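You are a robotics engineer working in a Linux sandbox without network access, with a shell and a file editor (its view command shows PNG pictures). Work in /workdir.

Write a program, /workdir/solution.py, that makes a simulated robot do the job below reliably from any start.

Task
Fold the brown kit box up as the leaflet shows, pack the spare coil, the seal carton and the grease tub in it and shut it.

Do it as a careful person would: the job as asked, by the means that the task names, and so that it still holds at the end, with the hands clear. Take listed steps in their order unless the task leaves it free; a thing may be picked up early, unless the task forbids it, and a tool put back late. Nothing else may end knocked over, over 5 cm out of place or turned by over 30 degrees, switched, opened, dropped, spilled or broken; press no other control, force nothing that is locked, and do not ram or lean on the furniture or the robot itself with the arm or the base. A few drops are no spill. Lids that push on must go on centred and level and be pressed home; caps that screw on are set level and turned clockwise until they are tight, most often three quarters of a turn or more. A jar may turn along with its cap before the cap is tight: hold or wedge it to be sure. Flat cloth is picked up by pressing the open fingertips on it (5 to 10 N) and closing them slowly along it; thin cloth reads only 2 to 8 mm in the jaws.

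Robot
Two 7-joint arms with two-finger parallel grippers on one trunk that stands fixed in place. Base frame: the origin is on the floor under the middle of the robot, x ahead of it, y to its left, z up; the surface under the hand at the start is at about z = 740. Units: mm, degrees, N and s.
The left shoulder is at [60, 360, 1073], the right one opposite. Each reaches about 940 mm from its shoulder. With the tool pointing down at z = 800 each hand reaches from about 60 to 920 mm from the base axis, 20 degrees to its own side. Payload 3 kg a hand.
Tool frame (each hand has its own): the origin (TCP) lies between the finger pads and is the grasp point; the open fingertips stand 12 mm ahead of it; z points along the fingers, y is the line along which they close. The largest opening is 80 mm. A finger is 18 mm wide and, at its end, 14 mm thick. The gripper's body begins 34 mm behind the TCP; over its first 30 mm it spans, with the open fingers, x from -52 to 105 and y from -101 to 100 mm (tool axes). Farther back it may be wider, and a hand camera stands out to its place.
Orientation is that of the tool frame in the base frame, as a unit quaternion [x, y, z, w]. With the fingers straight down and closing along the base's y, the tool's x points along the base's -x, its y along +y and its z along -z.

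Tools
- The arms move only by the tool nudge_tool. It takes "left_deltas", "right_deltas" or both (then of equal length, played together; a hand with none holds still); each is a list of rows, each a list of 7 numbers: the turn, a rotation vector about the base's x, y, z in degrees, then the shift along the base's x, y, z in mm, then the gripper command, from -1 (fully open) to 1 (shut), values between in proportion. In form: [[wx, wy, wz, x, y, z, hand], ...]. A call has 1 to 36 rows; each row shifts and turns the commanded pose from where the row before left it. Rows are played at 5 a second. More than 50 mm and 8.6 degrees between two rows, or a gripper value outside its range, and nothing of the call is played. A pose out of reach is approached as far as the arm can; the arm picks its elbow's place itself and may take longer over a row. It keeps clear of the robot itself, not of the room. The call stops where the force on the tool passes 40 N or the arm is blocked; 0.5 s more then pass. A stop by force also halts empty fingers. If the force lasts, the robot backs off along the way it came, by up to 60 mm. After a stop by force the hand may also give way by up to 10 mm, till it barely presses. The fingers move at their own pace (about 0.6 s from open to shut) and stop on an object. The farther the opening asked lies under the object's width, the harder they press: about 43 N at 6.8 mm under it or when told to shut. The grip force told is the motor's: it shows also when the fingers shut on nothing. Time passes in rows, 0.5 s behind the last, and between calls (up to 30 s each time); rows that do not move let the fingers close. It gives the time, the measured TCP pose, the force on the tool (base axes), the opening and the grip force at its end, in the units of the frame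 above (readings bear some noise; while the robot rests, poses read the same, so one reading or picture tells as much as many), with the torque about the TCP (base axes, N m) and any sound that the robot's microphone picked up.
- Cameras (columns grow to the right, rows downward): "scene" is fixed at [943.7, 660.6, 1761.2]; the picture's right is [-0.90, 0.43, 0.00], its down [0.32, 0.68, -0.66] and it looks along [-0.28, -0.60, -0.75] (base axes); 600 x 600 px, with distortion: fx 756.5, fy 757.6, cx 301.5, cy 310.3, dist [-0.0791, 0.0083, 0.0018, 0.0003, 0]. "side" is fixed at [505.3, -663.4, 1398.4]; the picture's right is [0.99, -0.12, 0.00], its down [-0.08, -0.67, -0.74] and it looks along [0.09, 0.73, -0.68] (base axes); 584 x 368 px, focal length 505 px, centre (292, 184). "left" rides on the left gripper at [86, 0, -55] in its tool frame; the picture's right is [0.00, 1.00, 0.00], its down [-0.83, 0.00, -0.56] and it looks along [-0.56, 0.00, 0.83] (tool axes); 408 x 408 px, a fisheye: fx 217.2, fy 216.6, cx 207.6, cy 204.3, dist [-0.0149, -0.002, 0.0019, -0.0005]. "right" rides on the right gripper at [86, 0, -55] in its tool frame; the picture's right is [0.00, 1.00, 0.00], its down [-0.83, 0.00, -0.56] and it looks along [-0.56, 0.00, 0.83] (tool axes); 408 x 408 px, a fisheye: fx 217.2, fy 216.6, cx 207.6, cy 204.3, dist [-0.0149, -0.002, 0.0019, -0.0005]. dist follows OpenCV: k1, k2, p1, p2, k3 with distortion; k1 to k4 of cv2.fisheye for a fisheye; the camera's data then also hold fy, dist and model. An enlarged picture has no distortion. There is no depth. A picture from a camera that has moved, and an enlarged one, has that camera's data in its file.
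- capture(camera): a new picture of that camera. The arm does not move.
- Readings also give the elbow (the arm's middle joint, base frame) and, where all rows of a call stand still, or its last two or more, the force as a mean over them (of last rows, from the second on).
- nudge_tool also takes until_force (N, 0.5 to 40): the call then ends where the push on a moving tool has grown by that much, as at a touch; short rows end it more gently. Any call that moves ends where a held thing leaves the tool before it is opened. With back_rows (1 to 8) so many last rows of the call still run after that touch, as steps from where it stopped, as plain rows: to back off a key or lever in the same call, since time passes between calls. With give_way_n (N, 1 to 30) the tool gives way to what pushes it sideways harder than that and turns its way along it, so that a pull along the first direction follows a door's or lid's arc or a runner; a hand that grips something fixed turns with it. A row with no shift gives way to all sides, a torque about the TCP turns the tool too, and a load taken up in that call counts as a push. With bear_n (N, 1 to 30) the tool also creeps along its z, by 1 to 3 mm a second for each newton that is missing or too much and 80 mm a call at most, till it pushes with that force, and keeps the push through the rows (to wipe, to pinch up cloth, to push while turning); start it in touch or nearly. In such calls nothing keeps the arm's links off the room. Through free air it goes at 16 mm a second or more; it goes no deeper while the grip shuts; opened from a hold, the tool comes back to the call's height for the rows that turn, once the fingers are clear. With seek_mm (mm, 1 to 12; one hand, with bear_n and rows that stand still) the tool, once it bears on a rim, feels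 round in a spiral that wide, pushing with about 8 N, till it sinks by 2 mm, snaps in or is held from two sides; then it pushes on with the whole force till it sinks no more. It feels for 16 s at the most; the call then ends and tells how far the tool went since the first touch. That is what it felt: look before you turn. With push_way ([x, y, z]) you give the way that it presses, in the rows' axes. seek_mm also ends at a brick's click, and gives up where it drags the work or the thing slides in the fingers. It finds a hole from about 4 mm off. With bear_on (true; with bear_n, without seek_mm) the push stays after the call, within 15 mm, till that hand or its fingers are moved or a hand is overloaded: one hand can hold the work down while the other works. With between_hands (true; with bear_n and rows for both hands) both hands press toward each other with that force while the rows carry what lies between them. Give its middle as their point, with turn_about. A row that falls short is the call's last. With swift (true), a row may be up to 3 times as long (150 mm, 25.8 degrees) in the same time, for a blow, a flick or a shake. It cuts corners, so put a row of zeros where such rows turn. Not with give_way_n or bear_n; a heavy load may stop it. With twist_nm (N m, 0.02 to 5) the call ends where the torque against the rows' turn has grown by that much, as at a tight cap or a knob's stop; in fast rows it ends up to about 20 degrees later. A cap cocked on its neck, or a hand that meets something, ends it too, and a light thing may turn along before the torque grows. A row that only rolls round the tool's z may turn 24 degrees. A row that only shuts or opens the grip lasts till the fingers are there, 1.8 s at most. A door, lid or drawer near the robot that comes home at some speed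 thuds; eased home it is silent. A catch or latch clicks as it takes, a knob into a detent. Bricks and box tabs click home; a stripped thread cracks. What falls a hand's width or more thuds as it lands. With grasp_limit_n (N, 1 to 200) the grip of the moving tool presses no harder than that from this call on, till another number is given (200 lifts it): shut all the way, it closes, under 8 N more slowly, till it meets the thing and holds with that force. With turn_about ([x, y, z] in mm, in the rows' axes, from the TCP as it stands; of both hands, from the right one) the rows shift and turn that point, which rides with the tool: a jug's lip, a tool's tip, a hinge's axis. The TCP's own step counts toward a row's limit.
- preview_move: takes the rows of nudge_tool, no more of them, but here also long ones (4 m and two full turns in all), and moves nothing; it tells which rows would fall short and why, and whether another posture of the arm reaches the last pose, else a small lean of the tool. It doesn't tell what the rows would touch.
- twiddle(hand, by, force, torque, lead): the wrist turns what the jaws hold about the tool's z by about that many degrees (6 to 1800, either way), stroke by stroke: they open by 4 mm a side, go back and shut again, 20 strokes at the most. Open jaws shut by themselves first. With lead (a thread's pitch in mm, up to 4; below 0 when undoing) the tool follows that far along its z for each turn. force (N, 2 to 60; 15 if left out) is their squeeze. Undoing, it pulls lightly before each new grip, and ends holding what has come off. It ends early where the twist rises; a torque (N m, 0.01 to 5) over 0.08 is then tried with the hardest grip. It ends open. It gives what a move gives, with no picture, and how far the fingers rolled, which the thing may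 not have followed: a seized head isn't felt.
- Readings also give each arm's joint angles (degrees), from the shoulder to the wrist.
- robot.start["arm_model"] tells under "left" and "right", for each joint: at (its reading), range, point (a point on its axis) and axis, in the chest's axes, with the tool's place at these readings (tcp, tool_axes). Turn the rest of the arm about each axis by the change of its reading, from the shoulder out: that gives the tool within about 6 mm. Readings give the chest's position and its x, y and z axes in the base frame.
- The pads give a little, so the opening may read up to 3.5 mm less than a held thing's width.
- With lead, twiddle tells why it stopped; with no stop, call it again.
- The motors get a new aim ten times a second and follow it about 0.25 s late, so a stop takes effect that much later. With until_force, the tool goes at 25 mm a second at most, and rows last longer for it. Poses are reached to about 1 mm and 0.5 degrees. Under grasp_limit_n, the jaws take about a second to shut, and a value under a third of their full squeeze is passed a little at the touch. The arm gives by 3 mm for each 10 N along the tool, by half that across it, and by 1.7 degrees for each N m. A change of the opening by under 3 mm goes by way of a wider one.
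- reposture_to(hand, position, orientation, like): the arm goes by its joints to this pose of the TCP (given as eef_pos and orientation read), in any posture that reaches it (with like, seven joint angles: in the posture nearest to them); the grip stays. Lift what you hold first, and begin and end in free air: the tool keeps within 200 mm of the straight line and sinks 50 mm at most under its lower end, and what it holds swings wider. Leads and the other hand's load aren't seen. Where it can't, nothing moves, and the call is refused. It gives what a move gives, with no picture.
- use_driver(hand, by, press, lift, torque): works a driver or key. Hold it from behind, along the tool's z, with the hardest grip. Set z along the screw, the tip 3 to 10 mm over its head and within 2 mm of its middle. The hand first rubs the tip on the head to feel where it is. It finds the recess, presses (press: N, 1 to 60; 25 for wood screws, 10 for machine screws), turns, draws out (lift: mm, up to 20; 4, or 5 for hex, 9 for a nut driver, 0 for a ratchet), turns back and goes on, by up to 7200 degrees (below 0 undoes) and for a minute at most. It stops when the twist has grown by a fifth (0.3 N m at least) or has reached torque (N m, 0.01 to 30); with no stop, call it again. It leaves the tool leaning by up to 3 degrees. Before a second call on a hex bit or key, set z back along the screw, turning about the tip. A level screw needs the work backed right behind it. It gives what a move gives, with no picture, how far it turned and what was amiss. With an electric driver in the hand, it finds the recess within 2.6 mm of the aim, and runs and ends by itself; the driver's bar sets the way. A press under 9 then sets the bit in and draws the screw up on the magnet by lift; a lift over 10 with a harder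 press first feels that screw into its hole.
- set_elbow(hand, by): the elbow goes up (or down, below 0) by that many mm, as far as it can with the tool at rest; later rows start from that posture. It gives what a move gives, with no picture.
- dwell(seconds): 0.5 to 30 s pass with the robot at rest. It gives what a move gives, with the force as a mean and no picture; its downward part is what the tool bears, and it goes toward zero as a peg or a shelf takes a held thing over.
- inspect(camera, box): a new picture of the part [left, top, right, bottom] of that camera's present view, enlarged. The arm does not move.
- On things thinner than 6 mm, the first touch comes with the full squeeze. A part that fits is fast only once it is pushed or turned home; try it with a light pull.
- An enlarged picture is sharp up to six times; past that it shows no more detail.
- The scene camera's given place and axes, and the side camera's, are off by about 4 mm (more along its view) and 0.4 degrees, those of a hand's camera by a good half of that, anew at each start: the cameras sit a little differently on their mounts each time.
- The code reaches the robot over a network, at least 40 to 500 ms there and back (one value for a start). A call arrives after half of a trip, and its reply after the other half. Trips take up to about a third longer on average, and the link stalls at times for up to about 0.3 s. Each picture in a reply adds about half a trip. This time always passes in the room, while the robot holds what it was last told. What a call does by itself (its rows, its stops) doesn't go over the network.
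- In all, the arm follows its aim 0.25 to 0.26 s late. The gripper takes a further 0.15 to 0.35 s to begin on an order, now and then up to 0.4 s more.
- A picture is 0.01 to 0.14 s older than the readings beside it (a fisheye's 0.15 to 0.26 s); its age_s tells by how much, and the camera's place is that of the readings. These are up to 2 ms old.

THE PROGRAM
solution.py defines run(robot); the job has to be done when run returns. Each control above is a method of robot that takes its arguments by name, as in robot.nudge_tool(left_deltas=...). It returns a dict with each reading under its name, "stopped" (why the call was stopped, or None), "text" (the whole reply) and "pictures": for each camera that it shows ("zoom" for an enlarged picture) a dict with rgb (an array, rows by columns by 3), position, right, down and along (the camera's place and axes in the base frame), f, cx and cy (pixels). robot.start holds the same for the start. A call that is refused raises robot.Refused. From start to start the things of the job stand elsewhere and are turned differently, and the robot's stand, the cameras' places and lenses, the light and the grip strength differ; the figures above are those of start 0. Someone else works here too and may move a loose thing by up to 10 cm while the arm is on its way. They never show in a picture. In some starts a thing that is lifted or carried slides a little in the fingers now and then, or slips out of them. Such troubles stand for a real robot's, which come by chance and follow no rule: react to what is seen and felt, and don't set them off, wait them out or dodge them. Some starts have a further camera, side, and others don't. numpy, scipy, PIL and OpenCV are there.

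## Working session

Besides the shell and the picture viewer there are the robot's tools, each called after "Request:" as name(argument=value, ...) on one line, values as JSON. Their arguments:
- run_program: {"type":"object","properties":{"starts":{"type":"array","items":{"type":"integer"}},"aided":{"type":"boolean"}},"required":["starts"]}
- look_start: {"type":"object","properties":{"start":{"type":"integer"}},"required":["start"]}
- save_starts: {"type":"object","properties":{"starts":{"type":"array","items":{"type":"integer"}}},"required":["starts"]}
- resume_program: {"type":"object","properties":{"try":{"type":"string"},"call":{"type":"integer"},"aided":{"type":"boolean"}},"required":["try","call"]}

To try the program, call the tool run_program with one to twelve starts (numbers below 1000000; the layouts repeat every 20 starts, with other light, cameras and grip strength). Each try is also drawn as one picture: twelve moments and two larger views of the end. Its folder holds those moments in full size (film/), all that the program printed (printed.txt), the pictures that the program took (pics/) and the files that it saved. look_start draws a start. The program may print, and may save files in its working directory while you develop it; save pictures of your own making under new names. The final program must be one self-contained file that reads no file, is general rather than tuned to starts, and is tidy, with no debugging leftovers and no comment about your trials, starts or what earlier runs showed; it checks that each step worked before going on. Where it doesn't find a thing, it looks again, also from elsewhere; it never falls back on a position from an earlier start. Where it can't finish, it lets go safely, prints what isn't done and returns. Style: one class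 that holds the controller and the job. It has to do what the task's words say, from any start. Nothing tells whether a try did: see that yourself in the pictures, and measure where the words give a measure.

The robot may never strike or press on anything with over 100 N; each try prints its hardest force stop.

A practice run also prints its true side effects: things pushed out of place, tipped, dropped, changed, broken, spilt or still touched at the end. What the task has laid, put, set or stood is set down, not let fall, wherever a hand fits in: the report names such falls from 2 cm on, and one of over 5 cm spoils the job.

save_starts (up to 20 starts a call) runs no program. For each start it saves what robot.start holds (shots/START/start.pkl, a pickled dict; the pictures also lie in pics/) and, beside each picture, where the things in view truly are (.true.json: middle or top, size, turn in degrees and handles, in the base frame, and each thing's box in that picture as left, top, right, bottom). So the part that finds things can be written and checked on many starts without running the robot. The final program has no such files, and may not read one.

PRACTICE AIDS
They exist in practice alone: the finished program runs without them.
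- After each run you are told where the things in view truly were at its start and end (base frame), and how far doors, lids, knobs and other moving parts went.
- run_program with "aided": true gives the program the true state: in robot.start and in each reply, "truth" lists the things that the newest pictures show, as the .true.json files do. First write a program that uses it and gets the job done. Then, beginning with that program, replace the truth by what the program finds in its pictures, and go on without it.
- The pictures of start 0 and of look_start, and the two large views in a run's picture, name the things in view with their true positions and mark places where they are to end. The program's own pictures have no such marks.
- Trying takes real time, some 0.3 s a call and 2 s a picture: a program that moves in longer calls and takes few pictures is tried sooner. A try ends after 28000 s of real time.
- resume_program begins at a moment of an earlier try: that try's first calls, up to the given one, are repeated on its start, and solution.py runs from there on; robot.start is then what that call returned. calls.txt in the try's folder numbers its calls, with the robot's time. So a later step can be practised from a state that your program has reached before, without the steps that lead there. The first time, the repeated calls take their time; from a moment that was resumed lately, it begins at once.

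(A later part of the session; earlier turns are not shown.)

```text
truly, at the start (base frame, mm): brown kit box middle [501.0, -19.0, 741.0], turned -81.0 degrees; spare coil middle [555.0, 274.0, 754.0], turned -129.0 degrees; brown kit box inside top [503.0, -19.0, 743.0], turned -81.0 degrees; seal carton middle [448.0, 188.0, 753.0], turned 98.0 degrees; grease tub middle [731.0, -208.0, 754.0], turned 0.0 degrees; lifting eye middle [688.0, 357.0, 773.0], turned -90.0 degrees; sprue bush middle [628.0, 357.0, 761.0], turned -90.0 degrees; return spring middle [688.0, 417.0, 769.0], turned -90.0 degrees; guide pillar middle [628.0, 417.0, 761.0], turned -90.0 degrees; locating ring middle [538.0, 352.0, 745.0], turned 90.0 degrees; brown kit box right front ear middle [425.0, -135.0, 741.0], turned to -0.0 degrees (shut 90.0, open 0.0); pin holder middle [658.0, 417.0, 754.0], turned -90.0 degrees; brown kit box right side middle [516.0, -121.0, 741.0], turned to 0.0 degrees (shut 90.0, open 0.0); core insert middle [538.0, 415.0, 751.0], turned -90.0 degrees; return spring middle [688.0, 477.0, 769.0], turned -90.0 degrees; guide pillar middle [628.0, 477.0, 761.0], turned -90.0 degrees
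truly, at the end (base frame, mm): brown kit box middle [443.0, -5.0, 741.0], turned -90.0 degrees; spare coil middle [478.0, 32.0, 757.0], turned -91.0 degrees; brown kit box inside top [445.0, -5.0, 743.0], turned -90.0 degrees; seal carton middle [418.0, -1.0, 756.0], turned -90.0 degrees; grease tub middle [477.0, -36.0, 756.0], turned 0.0 degrees; brown kit box right lid wing middle [448.0, -81.0, 767.0], turned to 92.7 degrees (shut 90.0, open 0.0); brown kit box right side middle [443.0, -87.0, 763.0], turned to 89.3 degrees (shut 90.0, open 0.0); brown kit box right back ear middle [509.0, -62.0, 763.0], turned to 89.3 degrees (shut 90.0, open 0.0); brown kit box lid middle [450.0, -5.0, 783.0], turned to 93.9 degrees (shut 90.0, open 0.0); brown kit box right front ear middle [377.0, -59.0, 763.0], turned to 89.5 degrees (shut 90.0, open 0.0); brown kit box back wall middle [514.0, -5.0, 763.0], turned to 87.1 degrees (shut 90.0, open 0.0); brown kit box wall top middle [377.0, -5.0, 785.0], turned to 84.9 degrees (shut 90.0, open 0.0); locating ring middle [538.0, 352.0, 745.0], turned 90.0 degrees; brown kit box lid flap middle [386.0, -5.0, 765.0], turned to 85.6 degrees (shut 90.0, open 0.0); brown kit box inner wall middle [381.0, -5.0, 764.0], turned to 94.1 degrees (shut 90.0, open 0.0); spacer block middle [443.0, 407.0, 757.0], turned -90.0 degrees
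truly, parts that move: brown kit box right front ear turns from 90 (shut) to 0 (open) degrees: -0 at the start, -63.4 to 145.6 on the way, 89.5 at the end; brown kit box right side turns from 90 (shut) to 0 (open) degrees: 0 at the start, 0 to 156.1 on the way, 89.3 at the end; brown kit box left side turns from 90 (shut) to 0 (open) degrees: 0 at the start, 0 to 154.4 on the way, 89.7 at the end; brown kit box left back ear turns from 90 (shut) to 0 (open) degrees: 0 at the start, -58.1 to 151.7 on the way, 89.3 at the end; brown kit box left front ear turns from 90 (shut) to 0 (open) degrees: -0 at the start, -58.2 to 146.1 on the way, 89.5 at the end; brown kit box right back ear turns from 90 (shut) to 0 (open) degrees: 0 at the start, -63.7 to 150.8 on the way, 89.3 at the end; brown kit box front wall turns from 90 (shut) to 0 (open) degrees: -0 at the start, -0.1 to 90.7 on the way, 89.3 at the end; brown kit box wall top turns from 90 (shut) to 0 (open) degrees: -0 at the start, -0.7 to 97.7 on the way, 84.9 at the end
The box is folded, packed and shut.

start 527: the program ran to its end; ended at 1541 s after 760 calls; force stops 0; side effects: none; picture: runs/077_start527/film.png
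truly, at the start (base frame, mm): brown kit box middle [469.0, 36.0, 741.0], turned -83.0 degrees; spare coil middle [591.0, 187.0, 754.0], turned -26.0 degrees; brown kit box inside top [471.0, 36.0, 743.0], turned -83.0 degrees; seal carton middle [377.0, 203.0, 753.0], turned -110.0 degrees; grease tub middle [458.0, -159.0, 754.0], turned 169.0 degrees; lifting eye middle [588.0, 307.0, 773.0], turned -90.0 degrees; sprue bush middle [528.0, 307.0, 761.0], turned -90.0 degrees; return spring middle [588.0, 367.0, 769.0], turned -90.0 degrees; guide pillar middle [528.0, 367.0, 761.0], turned -90.0 degrees; pin holder middle [558.0, 367.0, 754.0], turned -90.0 degrees; return spring middle [588.0, 427.0, 769.0], turned -90.0 degrees; guide pillar middle [528.0, 427.0, 761.0], turned -90.0 degrees; core insert middle [438.0, 365.0, 751.0], turned -90.0 degrees; locating ring middle [438.0, 302.0, 745.0], turned 90.0 degrees; core insert middle [438.0, 427.0, 751.0], turned -90.0 degrees; brown kit box right back ear middle [571.0, -55.0, 741.0], turned to 0.0 degrees (shut 90.0, open 0.0)
truly, at the end (base frame, mm): brown kit box middle [430.0, -11.0, 741.0], turned -89.0 degrees; spare coil middle [462.0, 28.0, 757.0], turned 91.0 degrees; brown kit box inside top [432.0, -11.0, 743.0], turned -89.0 degrees; seal carton middle [408.0, -10.0, 756.0], turned -88.0 degrees; grease tub middle [465.0, -41.0, 756.0], turned 80.0 degrees; brown kit box right lid wing middle [437.0, -86.0, 767.0], turned to 95.1 degrees (shut 90.0, open 0.0); brown kit box right side middle [432.0, -93.0, 763.0], turned to 89.3 degrees (shut 90.0, open 0.0); brown kit box right back ear middle [498.0, -67.0, 763.0], turned to 89.5 degrees (shut 90.0, open 0.0); sprue bush middle [528.0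, 307.0, 761.0], turned -90.0 degrees; brown kit box lid middle [437.0, -11.0, 783.0], turned to 94.0 degrees (shut 90.0, open 0.0); brown kit box right front ear middle [366.0, -67.0, 763.0], turned to 89.5 degrees (shut 90.0, open 0.0); lifting eye middle [588.0, 307.0, 773.0], turned -90.0 degrees; brown kit box back wall middle [501.0, -9.0, 763.0], turned to 87.2 degrees (shut 90.0, open 0.0); locating ring middle [438.0, 302.0, 745.0], turned 90.0 degrees; brown kit box wall top middle [364.0, -12.0, 785.0], turned to 82.7 degrees (shut 90.0, open 0.0); core insert middle [438.0, 365.0, 751.0], turned -90.0 degrees
truly, parts that move: brown kit box right back ear turns from 90 (shut) to 0 (open) degrees: 0 at the start, -58.9 to 151 on the way, 89.5 at the end; brown kit box left side turns from 90 (shut) to 0 (open) degrees: 0 at the start, 0 to 155.8 on the way, 89.7 at the end; brown kit box left back ear turns from 90 (shut) to 0 (open) degrees: 0 at the start, -62.9 to 149.2 on the way, 89.3 at the end; brown kit box right side turns from 90 (shut) to 0 (open) degrees: 0 at the start, 0 to 154.6 on the way, 89.3 at the end; brown kit box left front ear turns from 90 (shut) to 0 (open) degrees: -0 at the start, -62.9 to 147.3 on the way, 89.5 at the end; brown kit box right front ear turns from 90 (shut) to 0 (open) degrees: -0 at the start, -59 to 150.9 on the way, 89.5 at the end; brown kit box left lid wing turns from 90 (shut) to 0 (open) degrees: 0 at the start, -0.1 to 161.7 on the way, 91.9 at the end; brown kit box lid turns from 90 (shut) to 0 (open) degrees: -0 at the start, -0.5 to 94 on the way, 94 at the end
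The box is folded, packed and shut.

start 528: the program ran to its end; ended at 1380 s after 663 calls; force stops 0; side effects: none; picture: runs/077_start528/film.png
truly, at the start (base frame, mm): brown kit box middle [548.0, 43.0, 741.0], turned -120.0 degrees; spare coil middle [686.0, 205.0, 754.0], turned 122.0 degrees; brown kit box inside top [550.0, 43.0, 743.0], turned -120.0 degrees; seal carton middle [546.0, 239.0, 753.0], turned 4.0 degrees; grease tub middle [505.0, -140.0, 754.0], turned -63.0 degrees; brown kit box right lid wing middle [657.0, -126.0, 741.0], turned to 0.0 degrees (shut 90.0, open 0.0); spacer block middle [443.0, 407.0, 757.0], turned -90.0 degrees; locating ring middle [538.0, 352.0, 745.0], turned 90.0 degrees; brown kit box left front ear middle [519.0, 179.0, 741.0], turned to -0.0 degrees (shut 90.0, open 0.0); brown kit box lid middle [701.0, -44.0, 741.0], turned to -0.0 degrees (shut 90.0, open 0.0); brown kit box lid flap middle [771.0, -85.0, 741.0], turned to 0.0 degrees (shut 90.0, open 0.0); brown kit box right back ear middle [575.0, -91.0, 741.0], turned to 0.0 degrees (shut 90.0, open 0.0); sprue bush middle [628.0, 357.0, 761.0], turned -90.0 degrees; core insert middle [538.0, 415.0, 751.0], turned -90.0 degrees; brown kit box inner wall middle [427.0, 113.0, 741.0], turned to 0.0 degrees (shut 90.0, open 0.0); brown kit box wall top middle [448.0, 101.0, 741.0], turned to -0.0 degrees (shut 90.0, open 0.0)
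truly, at the end (base frame, mm): brown kit box middle [446.0, -4.0, 741.0], turned -90.0 degrees; spare coil middle [482.0, 34.0, 757.0], turned 90.0 degrees; brown kit box inside top [448.0, -4.0, 743.0], turned -90.0 degrees; seal carton middle [424.0, -1.0, 756.0], turned -90.0 degrees; grease tub middle [481.0, -32.0, 756.0], turned -153.0 degrees; brown kit box right lid wing middle [451.0, -79.0, 767.0], turned to 94.5 degrees (shut 90.0, open 0.0); brown kit box right side middle [447.0, -85.0, 763.0], turned to 89.4 degrees (shut 90.0, open 0.0); brown kit box right back ear middle [513.0, -60.0, 763.0], turned to 89.3 degrees (shut 90.0, open 0.0); brown kit box lid middle [453.0, -4.0, 783.0], turned to 94.3 degrees (shut 90.0, open 0.0); brown kit box right front ear middle [381.0, -59.0, 763.0], turned to 89.5 degrees (shut 90.0, open 0.0); brown kit box back wall middle [516.0, -3.0, 763.0], turned to 87.2 degrees (shut 90.0, open 0.0); brown kit box wall top middle [380.0, -4.0, 785.0], turned to 83.9 degrees (shut 90.0, open 0.0); locating ring middle [538.0, 352.0, 745.0], turned 90.0 degrees; brown kit box lid flap middle [388.0, -4.0, 764.0], turned to 85.3 degrees (shut 90.0, open 0.0); brown kit box inner wall middle [384.0, -4.0, 764.0], turned to 95.1 degrees (shut 90.0, open 0.0); spacer block middle [443.0, 407.0, 757.0], turned -90.0 degrees
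truly, parts that move: brown kit box right lid wing turns from 90 (shut) to 0 (open) degrees: 0 at the start, -0.1 to 162.3 on the way, 94.5 at the end; brown kit box left front ear turns from 90 (shut) to 0 (open) degrees: -0 at the start, -62.7 to 154.3 on the way, 89.5 at the end; brown kit box lid turns from 90 (shut) to 0 (open) degrees: -0 at the start, -0.4 to 94.3 on the way, 94.3 at the end; brown kit box lid flap turns from 90 (shut) to 0 (open) degrees: 0 at the start, 0 to 107.2 on the way, 85.3 at the end; brown kit box right back ear turns from 90 (shut) to 0 (open) degrees: 0 at the start, -61.2 to 153.2 on the way, 89.3 at the end; brown kit box inner wall turns from 90 (shut) to 0 (open) degrees: 0 at the start, -1.3 to 107.7 on the way, 95.1 at the end; brown kit box wall top turns from 90 (shut) to 0 (open) degrees: -0 at the start, -0.9 to 97.9 on the way, 83.9 at the end; brown kit box front wall turns from 90 (shut) to 0 (open) degrees: -0 at the start, -0.1 to 90.6 on the way, 89.3 at the end
The box is folded, packed and shut.

start 529: the program ran to its end; ended at 1194 s after 580 calls; force stops 0; side effects: none; picture: runs/077_start529/film.png
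truly, at the start (base frame, mm): brown kit box middle [448.0, -30.0, 741.0], turned -119.0 degrees; spare coil middle [700.0, 80.0, 754.0], turned -46.0 degrees; brown kit box inside top [450.0, -31.0, 743.0], turned -119.0 degrees; seal carton middle [676.0, 196.0, 753.0], turned 65.0 degrees; grease tub middle [482.0, -263.0, 754.0], turned 146.0 degrees; brown kit box left side middle [498.0, 61.0, 741.0], turned to 0.0 degrees (shut 90.0, open 0.0); brown kit box left front ear middle [416.0, 105.0, 741.0], turned to -0.0 degrees (shut 90.0, open 0.0); sprue bush middle [578.0, 357.0, 761.0], turned -90.0 degrees; brown kit box right lid wing middle [561.0, -197.0, 741.0], turned to 0.0 degrees (shut 90.0, open 0.0); brown kit box right back ear middle [478.0, -163.0, 741.0], turned to 0.0 degrees (shut 90.0, open 0.0); locating ring middle [488.0, 352.0, 745.0], turned 90.0 degrees; lifting eye middle [638.0, 357.0, 773.0], turned -90.0 degrees; brown kit box left back ear middle [577.0, 17.0, 741.0], turned to 0.0 degrees (shut 90.0, open 0.0); brown kit box lid middle [603.0, -114.0, 741.0], turned to -0.0 degrees (shut 90.0, open 0.0); brown kit box back wall middle [528.0, -73.0, 741.0], turned to -0.0 degrees (shut 90.0, open 0.0); brown kit box right side middle [399.0, -121.0, 741.0], turned to 0.0 degrees (shut 90.0, open 0.0)
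truly, at the end (base frame, mm): brown kit box middle [426.0, -1.0, 741.0], turned -90.0 degrees; spare coil middle [456.0, 36.0, 757.0], turned 89.0 degrees; brown kit box inside top [428.0, -1.0, 743.0], turned -90.0 degrees; seal carton middle [402.0, 1.0, 756.0], turned 90.0 degrees; grease tub middle [461.0, -32.0, 756.0], turned 146.0 degrees; brown kit box right lid wing middle [431.0, -77.0, 767.0], turned to 94.4 degrees (shut 90.0, open 0.0); brown kit box right side middle [426.0, -83.0, 763.0], turned to 89.4 degrees (shut 90.0, open 0.0); brown kit box right back ear middle [492.0, -58.0, 763.0], turned to 89.4 degrees (shut 90.0, open 0.0); brown kit box lid middle [433.0, -1.0, 783.0], turned to 94.3 degrees (shut 90.0, open 0.0); brown kit box right front ear middle [360.0, -56.0, 763.0], turned to 89.5 degrees (shut 90.0, open 0.0); brown kit box back wall middle [497.0, -1.0, 763.0], turned to 87.2 degrees (shut 90.0, open 0.0); brown kit box wall top middle [360.0, -1.0, 785.0], turned to 83.2 degrees (shut 90.0, open 0.0); locating ring middle [488.0, 352.0, 745.0], turned 90.0 degrees; sprue bush middle [578.0, 357.0, 761.0], turned -90.0 degrees; brown kit box lid flap middle [369.0, -1.0, 764.0], turned to 85.2 degrees (shut 90.0, open 0.0); brown kit box inner wall middle [364.0, -1.0, 764.0], turned to 95.7 degrees (shut 90.0, open 0.0)
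truly, parts that move: brown kit box left side turns from 90 (shut) to 0 (open) degrees: 0 at the start, 0 to 155.1 on the way, 89.6 at the end; brown kit box left front ear turns from 90 (shut) to 0 (open) degrees: -0 at the start, -60.4 to 151.8 on the way, 89.5 at the end; brown kit box right lid wing turns from 90 (shut) to 0 (open) degrees: 0 at the start, -0.1 to 162.2 on the way, 94.4 at the end; brown kit box right back ear turns from 90 (shut) to 0 (open) degrees: 0 at the start, -63.8 to 152.6 on the way, 89.4 at the end; brown kit box left back ear turns from 90 (shut) to 0 (open) degrees: 0 at the start, -60.4 to 152.2 on the way, 89.3 at the end; brown kit box lid turns from 90 (shut) to 0 (open) degrees: -0 at the start, -0.4 to 94.3 on the way, 94.3 at the end; brown kit box back wall turns from 90 (shut) to 0 (open) degrees: -0 at the start, -2.3 to 90.6 on the way, 87.2 at the end; brown kit box right side turns from 90 (shut) to 0 (open) degrees: 0 at the start, 0 to 156.1 on the way, 89.4 at the end
The box is folded, packed and shut.

start 530: the program ran to its end; ended at 1373 s after 649 calls; force stops 0; side effects: none; picture: runs/077_start530/film.png
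truly, at the start (base frame, mm): brown kit box middle [515.0, -59.0, 741.0], turned -95.0 degrees; spare coil middle [565.0, 164.0, 754.0], turned -142.0 degrees; brown kit box inside top [517.0, -60.0, 743.0], turned -95.0 degrees; seal carton middle [715.0, 163.0, 753.0], turned 172.0 degrees; grease tub middle [574.0, -288.0, 754.0], turned 76.0 degrees; brown kit box left side middle [523.0, 43.0, 741.0], turned to 0.0 degrees (shut 90.0, open 0.0); brown kit box left front ear middle [431.0, 51.0, 741.0], turned to -0.0 degrees (shut 90.0, open 0.0); locating ring middle [538.0, 302.0, 745.0], turned 90.0 degrees; brown kit box right back ear middle [596.0, -169.0, 741.0], turned to 0.0 degrees (shut 90.0, open 0.0); sprue bush middle [628.0, 307.0, 761.0], turned -90.0 degrees; brown kit box right lid wing middle [685.0, -167.0, 741.0], turned to 0.0 degrees (shut 90.0, open 0.0); brown kit box left back ear middle [613.0, 36.0, 741.0], turned to 0.0 degrees (shut 90.0, open 0.0); spacer block middle [443.0, 357.0, 757.0], turned -90.0 degrees; brown kit box right side middle [506.0, -162.0, 741.0], turned to 0.0 degrees (shut 90.0, open 0.0); lifting eye middle [688.0, 307.0, 773.0], turned -90.0 degrees; core insert middle [538.0, 365.0, 751.0], turned -90.0 degrees
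truly, at the end (base frame, mm): brown kit box middle [445.0, -7.0, 741.0], turned -92.0 degrees; spare coil middle [476.0, 40.0, 757.0], turned -57.0 degrees; brown kit box inside top [446.0, -7.0, 743.0], turned -92.0 degrees; seal carton middle [420.0, -4.0, 756.0], turned -92.0 degrees; grease tub middle [477.0, -38.0, 756.0], turned 76.0 degrees; brown kit box right lid wing middle [446.0, -82.0, 767.0], turned to 96.9 degrees (shut 90.0, open 0.0); brown kit box right side middle [441.0, -89.0, 763.0], turned to 89.7 degrees (shut 90.0, open 0.0); brown kit box right back ear middle [508.0, -67.0, 763.0], turned to 89.3 degrees (shut 90.0, open 0.0); brown kit box lid middle [452.0, -7.0, 783.0], turned to 93.8 degrees (shut 90.0, open 0.0); brown kit box right front ear middle [376.0, -59.0, 763.0], turned to 89.5 degrees (shut 90.0, open 0.0); brown kit box back wall middle [515.0, -10.0, 763.0], turned to 87.1 degrees (shut 90.0, open 0.0); spacer block middle [443.0, 357.0, 757.0], turned -90.0 degrees; locating ring middle [538.0, 302.0, 745.0], turned 90.0 degrees; brown kit box wall top middle [379.0, -5.0, 785.0], turned to 84.6 degrees (shut 90.0, open 0.0); core insert middle [538.0, 365.0, 751.0], turned -90.0 degrees; brown kit box lid flap middle [387.0, -5.0, 765.0], turned to 85.7 degrees (shut 90.0, open 0.0)
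truly, parts that move: brown kit box left side turns from 90 (shut) to 0 (open) degrees: 0 at the start, 0 to 155.5 on the way, 89.7 at the end; brown kit box left front ear turns from 90 (shut) to 0 (open) degrees: -0 at the start, -61.8 to 151.2 on the way, 89.5 at the end; brown kit box right back ear turns from 90 (shut) to 0 (open) degrees: 0 at the start, -65.7 to 153.2 on the way, 89.3 at the end; brown kit box right lid wing turns from 90 (shut) to 0 (open) degrees: 0 at the start, -0.1 to 166.2 on the way, 96.9 at the end; brown kit box left back ear turns from 90 (shut) to 0 (open) degrees: 0 at the start, -61.7 to 147.9 on the way, 89.3 at the end; brown kit box right side turns from 90 (shut) to 0 (open) degrees: 0 at the start, 0 to 156.7 on the way, 89.7 at the end; brown kit box right front ear turns from 90 (shut) to 0 (open) degrees: -0 at the start, -64.4 to 148.9 on the way, 89.5 at the end; brown kit box front wall turns from 90 (shut) to 0 (open) degrees: -0 at the start, -0.1 to 90.6 on the way, 89.3 at the end
The box is folded, packed and shut.

start 531: the program ran to its end; ended at 1616 s after 711 calls; force stops 0; side effects: none; picture: runs/077_start531/film.png
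truly, at the start (base frame, mm): brown kit box middle [622.0, -6.0, 741.0], turned -156.0 degrees; spare coil middle [424.0, 155.0, 754.0], turned -179.0 degrees; brown kit box inside top [622.0, -8.0, 743.0], turned -156.0 degrees; seal carton middle [663.0, 307.0, 753.0], turned 137.0 degrees; grease tub middle [458.0, -99.0, 754.0], turned -92.0 degrees; brown kit box right lid wing middle [611.0, -208.0, 741.0], turned to 0.0 degrees (shut 90.0, open 0.0); brown kit box right back ear middle [565.0, -131.0, 741.0], turned to 0.0 degrees (shut 90.0, open 0.0); brown kit box lid middle [695.0, -167.0, 741.0], turned to 0.0 degrees (shut 90.0, open 0.0); brown kit box back wall middle [659.0, -89.0, 741.0], turned to -0.0 degrees (shut 90.0, open 0.0); spacer block middle [443.0, 457.0, 757.0], turned -90.0 degrees; brown kit box right side middle [528.0, -49.0, 741.0], turned to 0.0 degrees (shut 90.0, open 0.0); locating ring middle [538.0, 402.0, 745.0], turned 90.0 degrees; brown kit box lid flap middle [728.0, -241.0, 741.0], turned to 0.0 degrees (shut 90.0, open 0.0); core insert middle [538.0, 465.0, 751.0], turned -90.0 degrees; sprue bush middle [628.0, 407.0, 761.0], turned -90.0 degrees; brown kit box inner wall middle [564.0, 121.0, 741.0], turned to 0.0 degrees (shut 90.0, open 0.0)
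truly, at the end (base frame, mm): brown kit box middle [443.0, -2.0, 741.0], turned -90.0 degrees; spare coil middle [477.0, 34.0, 757.0], turned 90.0 degrees; brown kit box inside top [445.0, -2.0, 743.0], turned -90.0 degrees; seal carton middle [418.0, 1.0, 756.0], turned 90.0 degrees; grease tub middle [478.0, -34.0, 756.0], turned 178.0 degrees; brown kit box right lid wing middle [448.0, -78.0, 767.0], turned to 94.9 degrees (shut 90.0, open 0.0); brown kit box right side middle [443.0, -84.0, 763.0], turned to 89.3 degrees (shut 90.0, open 0.0); brown kit box right back ear middle [509.0, -60.0, 763.0], turned to 89.3 degrees (shut 90.0, open 0.0); brown kit box lid middle [450.0, -2.0, 783.0], turned to 93.9 degrees (shut 90.0, open 0.0); brown kit box right front ear middle [377.0, -57.0, 763.0], turned to 89.5 degrees (shut 90.0, open 0.0); brown kit box back wall middle [513.0, -3.0, 763.0], turned to 87.1 degrees (shut 90.0, open 0.0); brown kit box wall top middle [377.0, -2.0, 785.0], turned to 82.4 degrees (shut 90.0, open 0.0); brown kit box lid flap middle [386.0, -2.0, 765.0], turned to 85.6 degrees (shut 90.0, open 0.0); brown kit box inner wall middle [381.0, -2.0, 764.0], turned to 96.6 degrees (shut 90.0, open 0.0); brown kit box front wall middle [374.0, -2.0, 763.0], turned to 89.4 degrees (shut 90.0, open 0.0); locating ring middle [538.0, 402.0, 745.0], turned 90.0 degrees
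truly, parts that move: brown kit box right lid wing turns from 90 (shut) to 0 (open) degrees: 0 at the start, 0 to 162.4 on the way, 94.9 at the end; brown kit box right back ear turns from 90 (shut) to 0 (open) degrees: 0 at the start, -63.5 to 151.9 on the way, 89.3 at the end; brown kit box lid turns from 90 (shut) to 0 (open) degrees: 0 at the start, -0.3 to 93.9 on the way, 93.9 at the end; brown kit box back wall turns from 90 (shut) to 0 (open) degrees: -0 at the start, -1.5 to 90.6 on the way, 87.1 at the end; brown kit box right side turns from 90 (shut) to 0 (open) degrees: 0 at the start, 0 to 156 on the way, 89.3 at the end; brown kit box lid flap turns from 90 (shut) to 0 (open) degrees: 0 at the start, 0 to 106.9 on the way, 85.6 at the end; brown kit box inner wall turns from 90 (shut) to 0 (open) degrees: 0 at the start, -1.5 to 107.8 on the way, 96.6 at the end; brown kit box wall top turns from 90 (shut) to 0 (open) degrees: -0 at the start, -0.2 to 97.8 on the way, 82.4 at the end
The box is folded, packed and shut.
```

```bash
cd /workdir; cat dev/last.py; python3 dev/last.py runs/077_*; grep -n -i "stopped\|40 N" runs/077_start521/calls.txt | head -5 | cut -c1-250; sed -n 1,3p runs/077_start521/calls.txt | cut -c1-250
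```

```text
import sys,glob,cv2,numpy as np
tiles=[]
for d in sys.argv[1:]:
    p=sorted(glob.glob(d+'/pics/*_left.png'))
    row=[cv2.resize(cv2.imread(f)[90:330,84:324],(260,260)) for f in p[-2:]]
    t=np.hstack(row); cv2.putText(t,d.split('start')[-1],(4,20),0,.7,(0,0,255),2); tiles.append(t)
while len(tiles)%3: tiles.append(0*tiles[0])
cv2.imwrite('/tmp/m.png',np.vstack([np.hstack(tiles[i:i+3]) for i in range(0,len(tiles),3)]))
1 3.7 s nudge_tool
2 4.0 s capture
3 4.6 s capture
```

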